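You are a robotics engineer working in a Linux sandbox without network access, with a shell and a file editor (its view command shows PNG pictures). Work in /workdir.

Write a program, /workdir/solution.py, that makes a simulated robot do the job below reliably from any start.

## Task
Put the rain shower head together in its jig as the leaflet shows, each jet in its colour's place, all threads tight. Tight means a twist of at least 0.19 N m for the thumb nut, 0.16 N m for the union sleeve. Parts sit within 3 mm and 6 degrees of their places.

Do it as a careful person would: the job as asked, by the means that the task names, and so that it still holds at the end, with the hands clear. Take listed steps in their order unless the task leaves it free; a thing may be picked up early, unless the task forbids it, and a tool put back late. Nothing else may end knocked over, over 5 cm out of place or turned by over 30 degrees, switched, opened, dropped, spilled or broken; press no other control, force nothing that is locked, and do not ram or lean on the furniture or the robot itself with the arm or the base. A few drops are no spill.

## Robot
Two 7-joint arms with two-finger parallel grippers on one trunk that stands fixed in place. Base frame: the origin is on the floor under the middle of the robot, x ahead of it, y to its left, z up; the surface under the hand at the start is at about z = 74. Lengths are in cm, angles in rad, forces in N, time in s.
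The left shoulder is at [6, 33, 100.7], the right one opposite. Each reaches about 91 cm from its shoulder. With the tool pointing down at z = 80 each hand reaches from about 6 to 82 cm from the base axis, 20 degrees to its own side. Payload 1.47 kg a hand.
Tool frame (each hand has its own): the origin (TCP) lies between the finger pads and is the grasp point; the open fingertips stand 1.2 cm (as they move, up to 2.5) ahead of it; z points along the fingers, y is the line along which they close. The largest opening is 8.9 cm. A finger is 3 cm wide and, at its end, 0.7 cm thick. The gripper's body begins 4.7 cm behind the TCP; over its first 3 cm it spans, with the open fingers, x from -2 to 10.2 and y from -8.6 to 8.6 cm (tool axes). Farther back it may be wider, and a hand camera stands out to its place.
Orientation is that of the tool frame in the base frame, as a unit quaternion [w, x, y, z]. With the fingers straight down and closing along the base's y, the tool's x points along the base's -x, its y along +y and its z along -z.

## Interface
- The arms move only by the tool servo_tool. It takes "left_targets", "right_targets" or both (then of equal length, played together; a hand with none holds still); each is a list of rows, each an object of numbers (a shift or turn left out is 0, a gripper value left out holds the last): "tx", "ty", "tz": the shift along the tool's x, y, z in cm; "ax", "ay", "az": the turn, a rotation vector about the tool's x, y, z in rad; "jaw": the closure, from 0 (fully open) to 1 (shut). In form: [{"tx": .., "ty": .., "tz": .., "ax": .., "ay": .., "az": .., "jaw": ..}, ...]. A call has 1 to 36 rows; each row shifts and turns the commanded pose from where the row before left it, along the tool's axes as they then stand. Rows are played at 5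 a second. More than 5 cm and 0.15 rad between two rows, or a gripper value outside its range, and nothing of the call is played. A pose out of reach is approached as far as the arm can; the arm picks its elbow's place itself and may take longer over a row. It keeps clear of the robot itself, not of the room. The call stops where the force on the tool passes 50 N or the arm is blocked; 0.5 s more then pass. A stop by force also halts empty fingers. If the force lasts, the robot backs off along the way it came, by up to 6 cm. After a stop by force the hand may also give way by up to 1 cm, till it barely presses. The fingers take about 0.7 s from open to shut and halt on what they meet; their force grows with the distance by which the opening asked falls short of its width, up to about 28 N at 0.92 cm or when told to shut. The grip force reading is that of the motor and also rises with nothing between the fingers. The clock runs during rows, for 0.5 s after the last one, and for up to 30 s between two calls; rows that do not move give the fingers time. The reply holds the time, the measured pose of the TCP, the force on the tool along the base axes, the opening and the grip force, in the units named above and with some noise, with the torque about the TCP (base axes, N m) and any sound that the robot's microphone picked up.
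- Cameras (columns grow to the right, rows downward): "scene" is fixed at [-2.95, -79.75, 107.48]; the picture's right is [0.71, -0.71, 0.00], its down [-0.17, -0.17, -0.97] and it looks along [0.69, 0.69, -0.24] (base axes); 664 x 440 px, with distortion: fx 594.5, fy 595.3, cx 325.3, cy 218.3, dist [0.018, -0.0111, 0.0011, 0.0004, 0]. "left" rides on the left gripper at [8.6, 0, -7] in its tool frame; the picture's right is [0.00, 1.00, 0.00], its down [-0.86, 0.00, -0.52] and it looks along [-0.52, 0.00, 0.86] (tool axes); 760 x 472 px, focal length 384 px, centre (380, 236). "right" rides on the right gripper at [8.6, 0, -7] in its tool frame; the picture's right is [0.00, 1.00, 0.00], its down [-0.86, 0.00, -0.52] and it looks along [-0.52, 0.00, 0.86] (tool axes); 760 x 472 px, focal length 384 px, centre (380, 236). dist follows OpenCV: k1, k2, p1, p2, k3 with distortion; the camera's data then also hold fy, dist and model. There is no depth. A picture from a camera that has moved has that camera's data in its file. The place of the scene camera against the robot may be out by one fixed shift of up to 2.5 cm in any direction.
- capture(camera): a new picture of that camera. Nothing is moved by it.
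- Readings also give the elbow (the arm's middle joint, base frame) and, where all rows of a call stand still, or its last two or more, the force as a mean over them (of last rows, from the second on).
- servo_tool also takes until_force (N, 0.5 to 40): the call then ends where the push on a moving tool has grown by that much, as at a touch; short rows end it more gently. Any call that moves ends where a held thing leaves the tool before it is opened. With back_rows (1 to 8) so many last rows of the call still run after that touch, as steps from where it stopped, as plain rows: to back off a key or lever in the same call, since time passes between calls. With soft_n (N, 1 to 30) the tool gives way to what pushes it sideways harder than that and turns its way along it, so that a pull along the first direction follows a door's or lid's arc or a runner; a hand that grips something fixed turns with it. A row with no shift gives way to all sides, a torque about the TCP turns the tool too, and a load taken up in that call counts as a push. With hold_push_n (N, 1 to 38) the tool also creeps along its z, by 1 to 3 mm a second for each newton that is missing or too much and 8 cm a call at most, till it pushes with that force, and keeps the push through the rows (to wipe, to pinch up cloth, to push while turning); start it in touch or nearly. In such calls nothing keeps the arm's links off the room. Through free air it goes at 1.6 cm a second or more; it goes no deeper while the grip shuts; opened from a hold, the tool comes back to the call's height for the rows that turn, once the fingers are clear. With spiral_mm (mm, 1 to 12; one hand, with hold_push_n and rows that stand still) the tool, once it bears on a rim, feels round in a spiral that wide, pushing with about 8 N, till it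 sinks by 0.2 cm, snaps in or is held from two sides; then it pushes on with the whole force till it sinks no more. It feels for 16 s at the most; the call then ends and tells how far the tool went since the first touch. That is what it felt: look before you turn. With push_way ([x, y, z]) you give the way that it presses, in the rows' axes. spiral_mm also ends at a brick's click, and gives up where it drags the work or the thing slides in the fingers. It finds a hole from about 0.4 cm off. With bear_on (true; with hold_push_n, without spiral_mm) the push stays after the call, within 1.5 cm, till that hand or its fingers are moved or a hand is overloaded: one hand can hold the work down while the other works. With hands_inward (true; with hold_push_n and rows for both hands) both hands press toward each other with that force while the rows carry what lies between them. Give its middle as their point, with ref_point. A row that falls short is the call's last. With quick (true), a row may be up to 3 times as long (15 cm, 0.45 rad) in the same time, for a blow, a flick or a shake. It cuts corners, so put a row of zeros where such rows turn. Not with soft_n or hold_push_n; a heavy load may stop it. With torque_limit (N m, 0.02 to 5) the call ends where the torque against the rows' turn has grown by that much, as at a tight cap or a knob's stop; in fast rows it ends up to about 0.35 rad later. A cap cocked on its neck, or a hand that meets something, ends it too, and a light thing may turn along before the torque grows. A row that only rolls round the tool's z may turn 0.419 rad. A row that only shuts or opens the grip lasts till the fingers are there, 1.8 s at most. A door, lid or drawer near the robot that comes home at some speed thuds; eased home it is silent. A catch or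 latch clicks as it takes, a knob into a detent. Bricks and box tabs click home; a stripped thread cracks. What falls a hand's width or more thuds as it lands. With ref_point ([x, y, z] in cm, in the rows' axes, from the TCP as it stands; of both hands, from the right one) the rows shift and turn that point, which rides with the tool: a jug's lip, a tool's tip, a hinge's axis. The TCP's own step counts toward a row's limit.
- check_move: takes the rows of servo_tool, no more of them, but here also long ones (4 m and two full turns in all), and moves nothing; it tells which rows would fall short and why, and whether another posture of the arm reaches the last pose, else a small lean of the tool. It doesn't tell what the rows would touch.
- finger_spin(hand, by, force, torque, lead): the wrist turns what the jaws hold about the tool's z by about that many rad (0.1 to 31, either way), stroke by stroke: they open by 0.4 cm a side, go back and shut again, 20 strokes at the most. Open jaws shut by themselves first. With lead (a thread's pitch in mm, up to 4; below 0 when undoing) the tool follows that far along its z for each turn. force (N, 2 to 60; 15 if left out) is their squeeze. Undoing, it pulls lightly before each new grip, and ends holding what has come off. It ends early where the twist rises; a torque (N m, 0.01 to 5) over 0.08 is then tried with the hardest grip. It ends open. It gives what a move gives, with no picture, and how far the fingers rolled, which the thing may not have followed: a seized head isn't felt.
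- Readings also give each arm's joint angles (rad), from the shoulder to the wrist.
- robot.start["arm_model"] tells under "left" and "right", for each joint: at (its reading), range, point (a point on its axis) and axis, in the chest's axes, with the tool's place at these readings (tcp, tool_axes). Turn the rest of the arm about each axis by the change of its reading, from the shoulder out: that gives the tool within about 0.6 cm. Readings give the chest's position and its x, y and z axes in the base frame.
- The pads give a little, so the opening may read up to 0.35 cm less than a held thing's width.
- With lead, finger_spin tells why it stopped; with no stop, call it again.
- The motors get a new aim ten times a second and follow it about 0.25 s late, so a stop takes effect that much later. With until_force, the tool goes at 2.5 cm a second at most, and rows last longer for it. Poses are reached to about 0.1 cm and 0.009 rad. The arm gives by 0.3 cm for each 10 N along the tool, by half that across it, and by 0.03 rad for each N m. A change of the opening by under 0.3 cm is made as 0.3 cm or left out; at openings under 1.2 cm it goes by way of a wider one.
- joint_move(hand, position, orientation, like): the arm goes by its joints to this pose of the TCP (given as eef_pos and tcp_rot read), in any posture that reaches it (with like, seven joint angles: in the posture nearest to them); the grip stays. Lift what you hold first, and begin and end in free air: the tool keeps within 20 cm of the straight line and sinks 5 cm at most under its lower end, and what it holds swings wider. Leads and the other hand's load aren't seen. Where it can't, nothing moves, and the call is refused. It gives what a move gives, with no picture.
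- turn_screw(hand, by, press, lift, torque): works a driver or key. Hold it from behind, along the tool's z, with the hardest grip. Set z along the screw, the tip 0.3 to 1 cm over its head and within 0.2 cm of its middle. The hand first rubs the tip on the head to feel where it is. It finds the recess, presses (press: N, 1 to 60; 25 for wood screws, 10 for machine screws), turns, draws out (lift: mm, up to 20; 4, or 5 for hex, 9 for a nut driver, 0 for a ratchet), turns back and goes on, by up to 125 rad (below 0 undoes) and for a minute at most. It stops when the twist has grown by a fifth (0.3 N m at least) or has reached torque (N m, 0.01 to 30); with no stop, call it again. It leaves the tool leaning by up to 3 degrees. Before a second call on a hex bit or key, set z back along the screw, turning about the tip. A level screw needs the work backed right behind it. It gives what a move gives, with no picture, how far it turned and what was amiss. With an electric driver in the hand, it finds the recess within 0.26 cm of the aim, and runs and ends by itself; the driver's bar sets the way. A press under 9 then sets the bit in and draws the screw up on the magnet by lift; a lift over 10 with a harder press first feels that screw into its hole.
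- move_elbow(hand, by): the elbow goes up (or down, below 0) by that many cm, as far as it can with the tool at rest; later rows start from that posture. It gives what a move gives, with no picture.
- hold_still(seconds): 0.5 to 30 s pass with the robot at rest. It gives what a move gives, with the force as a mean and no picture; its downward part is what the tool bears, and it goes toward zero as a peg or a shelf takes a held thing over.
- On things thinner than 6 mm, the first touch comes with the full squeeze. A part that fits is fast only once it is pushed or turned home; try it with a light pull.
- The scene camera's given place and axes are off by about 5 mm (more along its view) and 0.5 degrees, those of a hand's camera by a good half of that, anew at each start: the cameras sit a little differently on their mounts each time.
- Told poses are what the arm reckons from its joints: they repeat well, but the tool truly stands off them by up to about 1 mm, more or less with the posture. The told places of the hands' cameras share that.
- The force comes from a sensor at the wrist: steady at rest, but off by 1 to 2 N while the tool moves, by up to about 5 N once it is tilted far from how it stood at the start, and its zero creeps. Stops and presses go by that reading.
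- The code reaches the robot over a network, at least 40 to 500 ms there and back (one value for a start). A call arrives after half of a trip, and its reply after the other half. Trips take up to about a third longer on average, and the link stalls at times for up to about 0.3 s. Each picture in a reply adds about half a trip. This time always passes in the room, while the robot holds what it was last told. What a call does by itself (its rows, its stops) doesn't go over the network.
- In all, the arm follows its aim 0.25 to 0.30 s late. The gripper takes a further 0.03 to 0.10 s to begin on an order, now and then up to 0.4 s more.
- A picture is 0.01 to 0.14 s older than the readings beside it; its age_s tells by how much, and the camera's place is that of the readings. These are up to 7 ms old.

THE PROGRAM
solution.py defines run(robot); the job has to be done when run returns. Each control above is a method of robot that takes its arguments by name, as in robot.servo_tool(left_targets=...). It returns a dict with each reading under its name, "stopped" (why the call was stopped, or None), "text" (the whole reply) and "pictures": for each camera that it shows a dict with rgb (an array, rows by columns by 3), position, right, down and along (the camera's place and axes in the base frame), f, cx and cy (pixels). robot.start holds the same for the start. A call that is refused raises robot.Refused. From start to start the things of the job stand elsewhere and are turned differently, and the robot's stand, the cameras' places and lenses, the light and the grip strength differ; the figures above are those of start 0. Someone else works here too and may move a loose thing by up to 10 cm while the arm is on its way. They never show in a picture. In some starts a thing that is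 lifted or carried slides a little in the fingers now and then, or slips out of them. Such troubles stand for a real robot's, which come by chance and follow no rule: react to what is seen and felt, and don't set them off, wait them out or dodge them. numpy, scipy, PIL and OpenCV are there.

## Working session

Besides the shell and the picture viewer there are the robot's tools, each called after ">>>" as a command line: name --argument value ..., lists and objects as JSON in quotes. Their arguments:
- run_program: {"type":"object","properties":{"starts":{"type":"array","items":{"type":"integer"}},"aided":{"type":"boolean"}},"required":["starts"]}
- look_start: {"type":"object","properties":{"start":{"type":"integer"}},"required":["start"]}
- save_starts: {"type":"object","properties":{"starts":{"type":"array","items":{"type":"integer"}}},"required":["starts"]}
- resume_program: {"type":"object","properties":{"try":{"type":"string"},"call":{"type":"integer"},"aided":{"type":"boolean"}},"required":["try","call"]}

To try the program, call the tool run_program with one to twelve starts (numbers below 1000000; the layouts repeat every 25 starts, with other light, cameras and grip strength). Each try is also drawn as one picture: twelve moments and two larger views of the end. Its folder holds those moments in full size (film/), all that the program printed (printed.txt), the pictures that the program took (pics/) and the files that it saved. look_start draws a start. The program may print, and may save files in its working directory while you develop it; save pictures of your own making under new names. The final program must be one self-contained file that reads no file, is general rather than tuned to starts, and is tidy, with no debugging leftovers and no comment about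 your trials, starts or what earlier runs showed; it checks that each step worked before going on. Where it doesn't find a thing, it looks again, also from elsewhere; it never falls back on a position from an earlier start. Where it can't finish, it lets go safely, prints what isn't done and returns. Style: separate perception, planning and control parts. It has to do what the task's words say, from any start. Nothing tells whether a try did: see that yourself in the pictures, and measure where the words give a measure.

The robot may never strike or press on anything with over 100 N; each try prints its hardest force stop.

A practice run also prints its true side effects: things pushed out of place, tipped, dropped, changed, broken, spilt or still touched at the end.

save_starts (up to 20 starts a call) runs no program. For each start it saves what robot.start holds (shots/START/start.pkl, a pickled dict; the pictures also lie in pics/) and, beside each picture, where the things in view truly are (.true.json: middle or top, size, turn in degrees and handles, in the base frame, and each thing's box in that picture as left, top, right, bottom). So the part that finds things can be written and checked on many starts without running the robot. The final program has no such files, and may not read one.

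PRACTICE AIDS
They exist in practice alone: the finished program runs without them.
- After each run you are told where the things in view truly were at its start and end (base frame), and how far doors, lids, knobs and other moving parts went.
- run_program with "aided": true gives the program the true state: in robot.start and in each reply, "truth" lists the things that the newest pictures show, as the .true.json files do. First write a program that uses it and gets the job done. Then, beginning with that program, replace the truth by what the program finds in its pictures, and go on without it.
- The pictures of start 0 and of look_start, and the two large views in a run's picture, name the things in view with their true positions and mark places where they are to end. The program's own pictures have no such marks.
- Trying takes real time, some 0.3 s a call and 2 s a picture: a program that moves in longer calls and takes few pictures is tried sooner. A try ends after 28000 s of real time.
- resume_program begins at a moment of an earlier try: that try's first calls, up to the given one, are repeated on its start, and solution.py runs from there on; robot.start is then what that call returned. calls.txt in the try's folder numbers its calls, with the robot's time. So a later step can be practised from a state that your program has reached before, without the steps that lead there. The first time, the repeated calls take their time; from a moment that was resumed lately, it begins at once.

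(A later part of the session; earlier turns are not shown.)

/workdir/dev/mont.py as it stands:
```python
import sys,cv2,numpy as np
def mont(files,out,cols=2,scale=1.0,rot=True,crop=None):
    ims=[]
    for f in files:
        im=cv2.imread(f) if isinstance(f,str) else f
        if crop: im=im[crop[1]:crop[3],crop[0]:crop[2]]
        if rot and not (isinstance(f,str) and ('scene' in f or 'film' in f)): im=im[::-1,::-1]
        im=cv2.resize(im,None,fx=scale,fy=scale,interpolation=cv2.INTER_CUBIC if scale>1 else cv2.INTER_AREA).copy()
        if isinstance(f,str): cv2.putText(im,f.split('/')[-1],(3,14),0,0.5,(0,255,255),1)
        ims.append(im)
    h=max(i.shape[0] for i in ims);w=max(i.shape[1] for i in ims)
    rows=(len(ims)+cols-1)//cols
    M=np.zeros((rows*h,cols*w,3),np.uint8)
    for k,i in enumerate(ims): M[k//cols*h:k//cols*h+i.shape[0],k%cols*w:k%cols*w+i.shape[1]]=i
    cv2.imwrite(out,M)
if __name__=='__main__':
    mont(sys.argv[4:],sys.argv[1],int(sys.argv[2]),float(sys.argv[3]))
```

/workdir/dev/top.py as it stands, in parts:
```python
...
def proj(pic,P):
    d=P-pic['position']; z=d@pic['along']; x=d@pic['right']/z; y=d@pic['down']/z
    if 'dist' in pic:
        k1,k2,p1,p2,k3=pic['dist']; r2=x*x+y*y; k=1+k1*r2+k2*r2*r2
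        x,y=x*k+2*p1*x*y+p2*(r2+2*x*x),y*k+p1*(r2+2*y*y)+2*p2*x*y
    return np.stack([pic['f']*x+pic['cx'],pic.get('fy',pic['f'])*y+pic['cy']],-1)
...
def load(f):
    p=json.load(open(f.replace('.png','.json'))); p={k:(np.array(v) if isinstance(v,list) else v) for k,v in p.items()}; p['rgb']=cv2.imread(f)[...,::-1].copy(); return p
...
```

```bash
cd /workdir; for d in runs/*start10?; do echo $d; cat $d/log.txt; done | cut -c1-220
```

```text
runs/014_start100
1798107075.784555
3.2 None [-0.02  0.   -0.02] [-0.02 -0.07 -0.05] [0.278, -0.349, -0.286, 2.224, -0.103, 1.251, -1.529] [-0.771, -0.419, 0.609, 2.22, 0.248, 1.276, -1.845]
6.5 None [-0.02 -0.03 -0.04] [ 0.01  0.04 -0.03] [0.003, -0.73, 0.405, 2.69, 0.136, 0.646, 0.291] [-0.693, -1.175, 0.908, 2.609, 0.977, 1.026, -0.33]
10.7 None [-0.01  0.09  0.1 ] [0.01 0.16 0.03] [-0.115, -0.614, -0.274, 2.637, 0.049, 0.614, -0.412] [-1.045, -0.695, 0.557, 2.581, 0.831, 0.855, -0.988]
14.7 None [-0.1  -0.09  0.26] [-0.07 -0.34  0.09] [0.028, 0.265, -0.276, 1.782, 0.319, 0.611, -0.438] [-1.016, 0.386, 0.888, 1.782, -0.312, 0.604, -0.028]
18.7 None [ 0.1   0.06 -0.21] [-0.07  0.07  0.01] [0.431, 0.143, -0.204, 1.953, -0.173, 0.545, 0.361] [-0.618, 0.215, 0.909, 1.937, -0.51, 0.607, 0.586]
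1798107095.2957106
runs/014_start101
1798107075.7355344
3.2 None [-0.05  0.05 -0.04] [-0.02 -0.03  0.07] [0.119, -0.339, -0.152, 2.225, -0.049, 1.246, -1.58] [0.871, -0.482, -0.768, 2.203, -0.339, 1.318, -1.318]
6.9 None [ 0.03 -0.04 -0.16] [-0.07 -0.06 -0.04] [-0.101, -0.754, 0.504, 2.683, 0.255, 0.66, 0.202] [0.389, -0.674, 0.037, 2.688, -0.305, 0.663, 0.618]
11.3 None [0.03 0.07 0.13] [ 0.1   0.16 -0.03] [-0.213, -0.606, -0.178, 2.641, 0.152, 0.613, -0.494] [0.283, -0.735, -0.642, 2.63, -0.415, 0.649, -0.063]
15.8 None [-0.03  0.02  0.13] [-0.05 -0.14 -0.07] [-0.098, 0.264, -0.138, 1.78, 0.251, 0.602, -0.391] [0.559, 0.405, -0.909, 1.747, 0.681, 0.714, -0.658]
20.3 None [ 0.01 -0.09  0.11] [ 0.1  -0.05  0.  ] [0.298, 0.134, -0.063, 1.951, -0.208, 0.552, 0.391] [1.319, 0.323, -1.166, 1.939, 0.319, 0.574, 0.024]
1798107096.9779742
runs/014_start102
1798107075.8222764
3.3 None [-0.02 -0.06 -0.03] [ 0.01 -0.04  0.04] [1.019, -0.559, -0.867, 2.197, -0.424, 1.351, -1.234] [0.065, -0.335, -0.105, 2.224, -0.033, 1.246, -1.592]
6.8 None [-0.07  0.04 -0.02] [-0.09 -0.01 -0.1 ] [0.517, -0.672, -0.08, 2.677, -0.419, 0.695, 0.7] [-0.133, -0.775, 0.532, 2.684, 0.307, 0.67, 0.162]
11.5 None [0.05 0.   0.04] [0.04 0.06 0.03] [0.384, -0.787, -0.73, 2.616, -0.543, 0.695, 0.024] [-0.274, -0.595, -0.119, 2.635, 0.218, 0.623, -0.539]
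16.4 None [-0.01  0.1   0.08] [ 0.03 -0.21  0.19] [2.035, -0.443, -2.131, 1.773, -0.436, 0.628, 0.056] [-0.178, 0.264, -0.054, 1.778, 0.223, 0.599, -0.372]
20.4 None [-0.08 -0.07 -0.04] [-0.01  0.07 -0.1 ] [2.431, -0.248, -2.126, 1.932, -0.581, 0.627, 0.637] [0.218, 0.136, 0.021, 1.953, -0.234, 0.552, 0.407]
1798107096.1075552
runs/014_start103
1798107075.963878
3.0 None [-0.08  0.01 -0.12] [-0.02 -0.08 -0.01] [0.286, -0.351, -0.297, 2.227, -0.103, 1.25, -1.529] [0.876, -0.485, -0.773, 2.204, -0.342, 1.316, -1.314]
6.0 None [-0.04 -0.01 -0.07] [-0.05  0.12  0.04] [0.005, -0.726, 0.405, 2.69, 0.126, 0.646, 0.3] [0.415, -0.67, 0.014, 2.681, -0.323, 0.674, 0.635]
8.2 None [0.12 0.   0.07] [ 0.03 -0.08  0.04] [-0.101, -0.614, -0.284, 2.637, 0.04, 0.609, -0.408] [0.29, -0.738, -0.654, 2.625, -0.421, 0.66, -0.068]
11.0 None [-0.09 -0.02  0.13] [-0.07 -0.14  0.17] [0.042, 0.269, -0.291, 1.782, 0.328, 0.609, -0.438] [0.576, 0.401, -0.927, 1.754, 0.689, 0.705, -0.661]
13.8 None [ 0.08  0.06 -0.08] [ 0.19  0.   -0.02] [0.447, 0.14, -0.22, 1.955, -0.164, 0.543, 0.351] [1.286, 0.305, -1.126, 1.941, 0.279, 0.564, 0.058]
1798107091.9987326
```

```bash
cd /workdir && python3 dev/mont.py pics/a.png 3 0.85 $(ls runs/014_start103/pics/*_{left,right}.png) runs/014_start102/pics/01[03]_right.png
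```

```text
(no output)
```

View /workdir/pics/a.png

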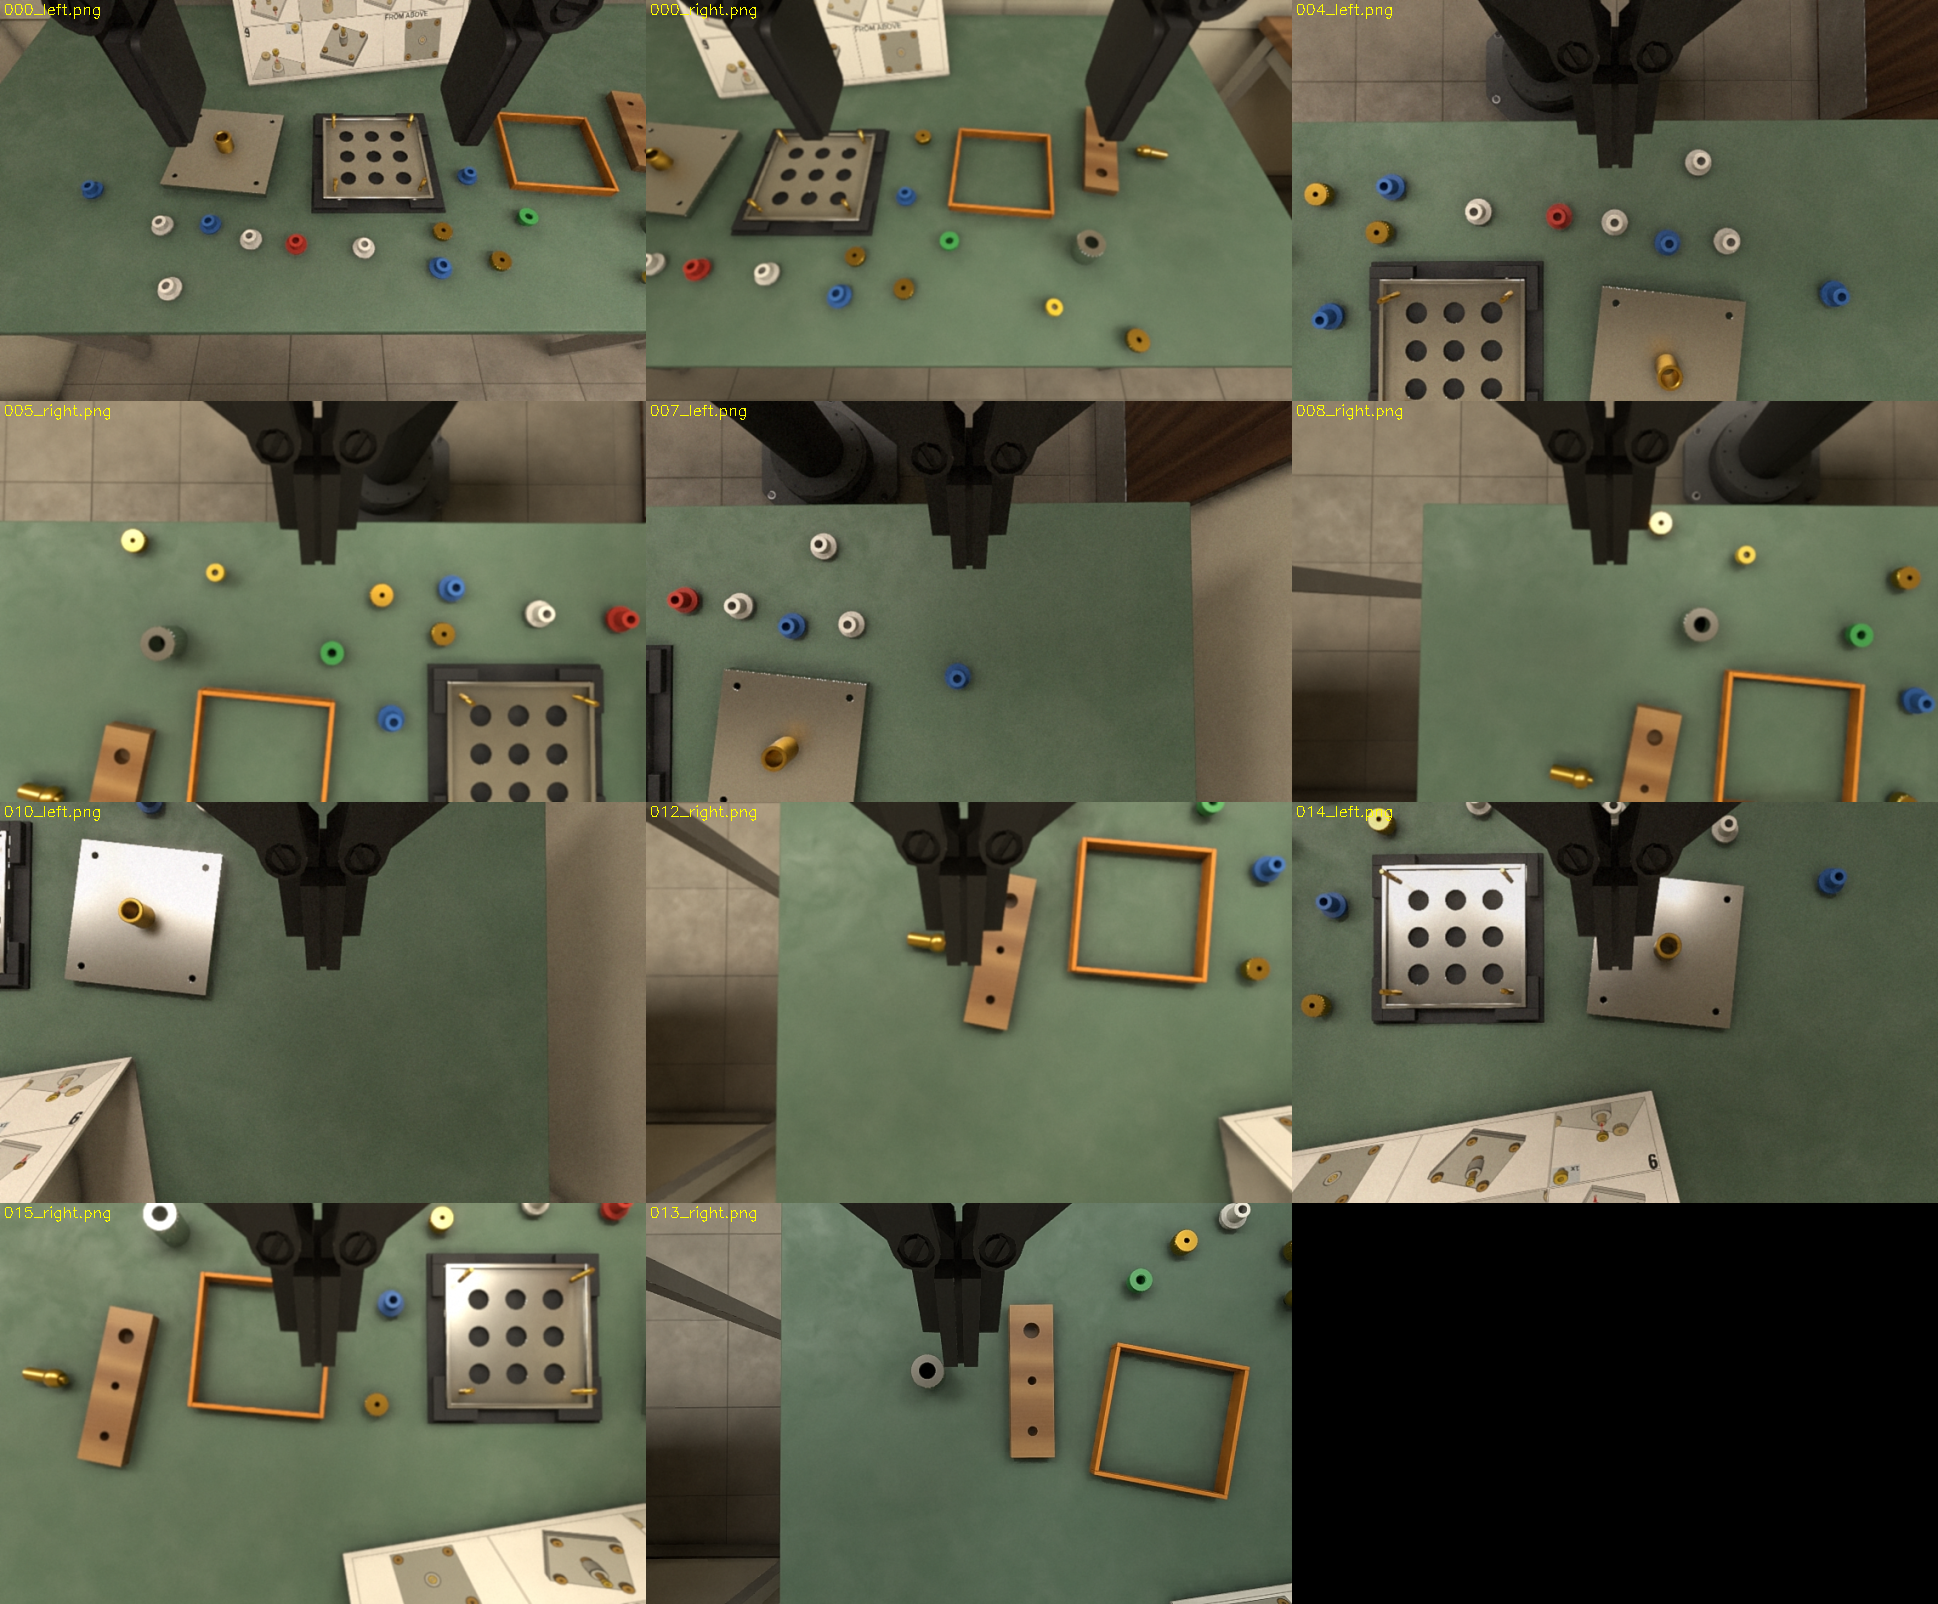

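```bash
cd /workdir && cat > /tmp/col.py <<'E'
import sys,cv2,numpy as np,pickle,json,glob
sys.path.insert(0,'dev')
from top import load,proj
S={}
spec={'rain jet':(0.7,2.05),'mist jet':(0.7,2.05),'massage jet':(0.7,2.05),'thumb nut':(0.8,1.5),'flow limiter':(0.9,1.6),'inlet filter':(0.68,2.0),'ball joint':(0.3,2.0)}
for s in list(range(30))+[53,78]:
  for c in('left','right'):
    p=load(f'shots/{s}/pics/000_{c}.png'); T=json.load(open(f'shots/{s}/pics/000_{c}.true.json'))['things']
    L=np.log(cv2.GaussianBlur(p['rgb'].astype(np.float32),(0,0),1)+12)
    F=np.stack([L[...,0]-L[...,1],L[...,2]-L[...,1],L[...,1]],-1)
    m=(F[...,0]+F[...,1]<-0.2)&(F[...,0]<-0.05)
    t=np.median(F[m],0); F-=t
    S.setdefault('med',[]).append(t[None])
    m=cv2.erode(m.astype(np.uint8),np.ones((25,25)))>0
    S.setdefault('table',[]).append(F[m][::997])
    S.setdefault('finger',[]).append(F[350:380:5,170:190:5].reshape(-1,3))
    for th in T:
        c0=np.array(th['centre'])
        a=np.linspace(0,6.28,8,endpoint=False)
        if th['name'] in spec:
            r,z=spec[th['name']]; P=np.stack([c0[0]+r*np.cos(a),c0[1]+r*np.sin(a),0*a+74+z],1)
        elif th['name']=='back cover': P=np.stack([c0[0]+6*np.cos(a),c0[1]+6*np.sin(a),0*a+75.4],1)
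        elif th['name']=='seal frame':
            a=np.radians(th['yaw'])+np.arange(4)*np.pi/2;P=np.stack([c0[0]+7.22*np.cos(a),c0[1]+7.22*np.sin(a),0*a+75.2],1)
        else: continue
        uv=proj(p,P).astype(int)
        if (uv<5).any() or (uv[:,0]>750).any() or (uv[:,1]>290).any(): continue
        best=max(((dx,dy) for dx in range(-4,5) for dy in range(-4,5)),key=lambda d:np.linalg.norm(F[uv[:,1]+d[1],uv[:,0]+d[0]][:,:2],axis=1).mean()+0.5*F[uv[:,1]+d[1],uv[:,0]+d[0]][:,2].mean())
        S.setdefault(th['name'],[]).append(F[uv[:,1]+best[1],uv[:,0]+best[0]])
im=np.full((900,1000,3),255,np.uint8)
cols={'table':(0,90,0),'finger':(0,0,0),'rain jet':(255,0,0),'mist jet':(200,200,0),'massage jet':(0,0,255),'thumb nut':(0,100,140),'flow limiter':(0,220,0),'inlet filter':(0,220,220),'ball joint':(200,0,200),'back cover':(130,130,130),'seal frame':(0,140,255)}
np.set_printoptions(precision=2,suppress=True)
for k,v in S.items():
    v=np.concatenate(v); print(k,len(v),np.percentile(v,2,0),np.median(v,0),np.percentile(v,98,0))
    if k in cols:
        for q in v[::max(1,len(v)//800)]: cv2.circle(im,(int(400+q[0]*400),int(300-q[1]*400)),1,cols[k],-1)
cv2.imwrite('pics/a.png',im)
E
python3 /tmp/col.py; python3 - <<'E'
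import cv2,numpy as np,sys
sys.path.insert(0,'/workdir/dev')
from mont import mont
ims=[]
for f in ['runs/014_start103/pics/010_left.png','runs/013_start0/pics/387_right.png','runs/014_start103/pics/000_right.png']:
    im=cv2.imread('/workdir/'+f)[250:]; ims.append((255*(im/255.)**0.5).astype(np.uint8))
mont(ims,'/workdir/pics/b.png',1,1.6,False)
E
```

```text
med 64 [-0.19 -0.28  4.3 ] [-0.14 -0.22  4.59] [-0.09 -0.16  4.93]
table 8750 [-0.02 -0.03 -0.18] [-0.   -0.    0.02] [0.02 0.02 0.21]
finger 1536 [ 0.06  0.01 -1.38] [ 0.2   0.12 -1.03] [ 0.23  0.16 -0.19]
rain jet 1240 [-0.34  0.5  -0.41] [-0.29  0.62 -0.06] [-0.2   0.65  0.12]
mist jet 1256 [0.15 0.09 0.36] [0.19 0.12 0.66] [0.2  0.19 0.85]
massage jet 264 [ 1.03 -0.04 -0.83] [ 1.13 -0.   -0.52] [ 1.22  0.04 -0.37]
flow limiter 248 [-0.6  -0.45  0.19] [-0.55 -0.42  0.34] [-0.49 -0.38  0.49]
thumb nut 592 [ 0.43 -1.02 -0.31] [ 0.45 -0.91 -0.18] [ 0.47 -0.78  0.03]
ball joint 152 [ 0.2  -1.24 -0.71] [ 0.37 -0.87 -0.49] [ 0.65 -0.7  -0.19]
inlet filter 168 [ 0.29 -1.14  0.3 ] [ 0.32 -0.98  0.56] [ 0.33 -0.75  0.63]
back cover 8 [0.22 0.01 0.05] [0.22 0.01 0.14] [0.23 0.02 0.21]
seal frame 4 [ 0.6  -0.88 -0.26] [ 0.61 -0.67  0.03] [ 0.67 -0.61  0.24]
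```

View /workdir/pics/a.png

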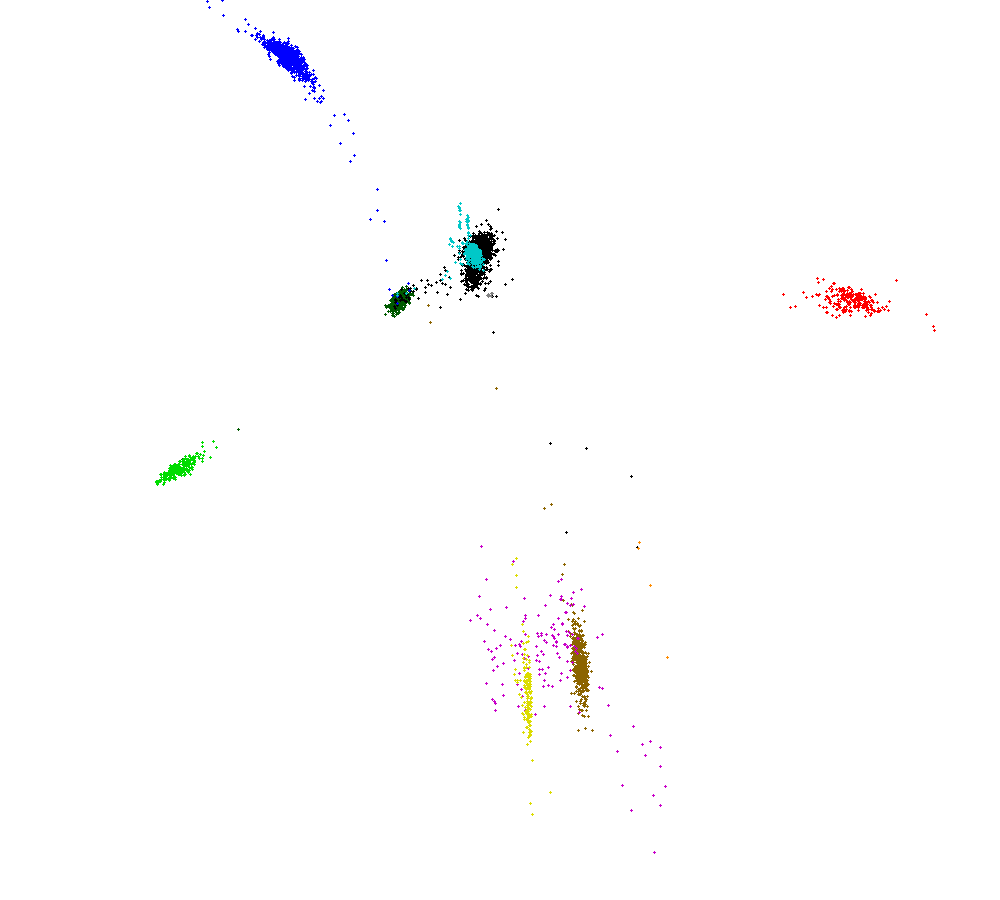

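View /workdir/pics/b.png

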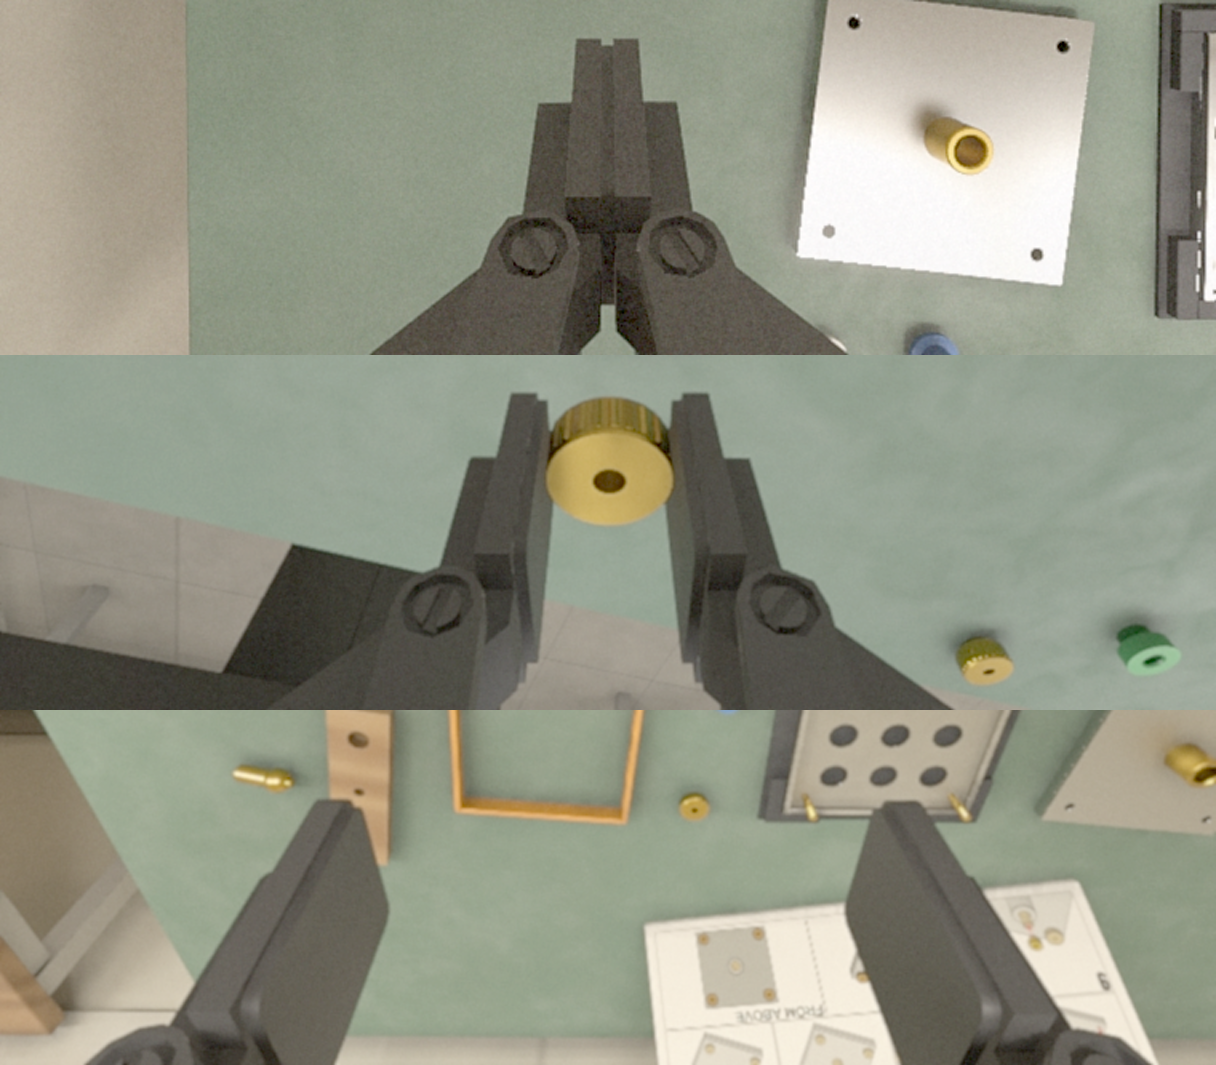

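```bash
cd /workdir && python3 - <<'E'
import cv2,numpy as np,sys,glob
sys.path.insert(0,'/workdir/dev')
from mont import mont
from top import load,proj
ims=[]
for f,P,h in [('runs/014_start103/pics/015_right.png',(66.3,-50.3,75),45),('runs/014_start103/pics/008_right.png',(66.3,-50.3,75),45)]+[(f,P,None) for f in sorted(glob.glob('runs/003_start0/pics/0[0-9][1-9]_right.png')) for P in ((79.25,-22.85,76.3),(85.25,-33.84,75.7),(57.15,-54.3,75),(49.05,-43.5,74.8),(48.5,-30.9,74.8),(52.9,-.2,75))]:
    p=load(f); u=proj(p,np.array(P,float)); d=(np.array(P)-p['position'])@p['along']
    if h is None and (d>24 or d<0): continue
    h=3.4*384/d
    if not(20<u[0]<740 and 20<u[1]<450): continue
    s=150/h; M=np.array([[s,0,150-s*u[0]],[0,s,150-s*u[1]]]); im=cv2.warpAffine(p['rgb'][...,::-1],M,(300,300),flags=cv2.INTER_CUBIC)[::-1,::-1].copy()
    cv2.putText(im,f[-13:-10],(3,14),0,0.5,(0,255,255)); ims.append(im)
mont(ims,'pics/a.png',6,1,False)
E
```

```text
(no output)
```

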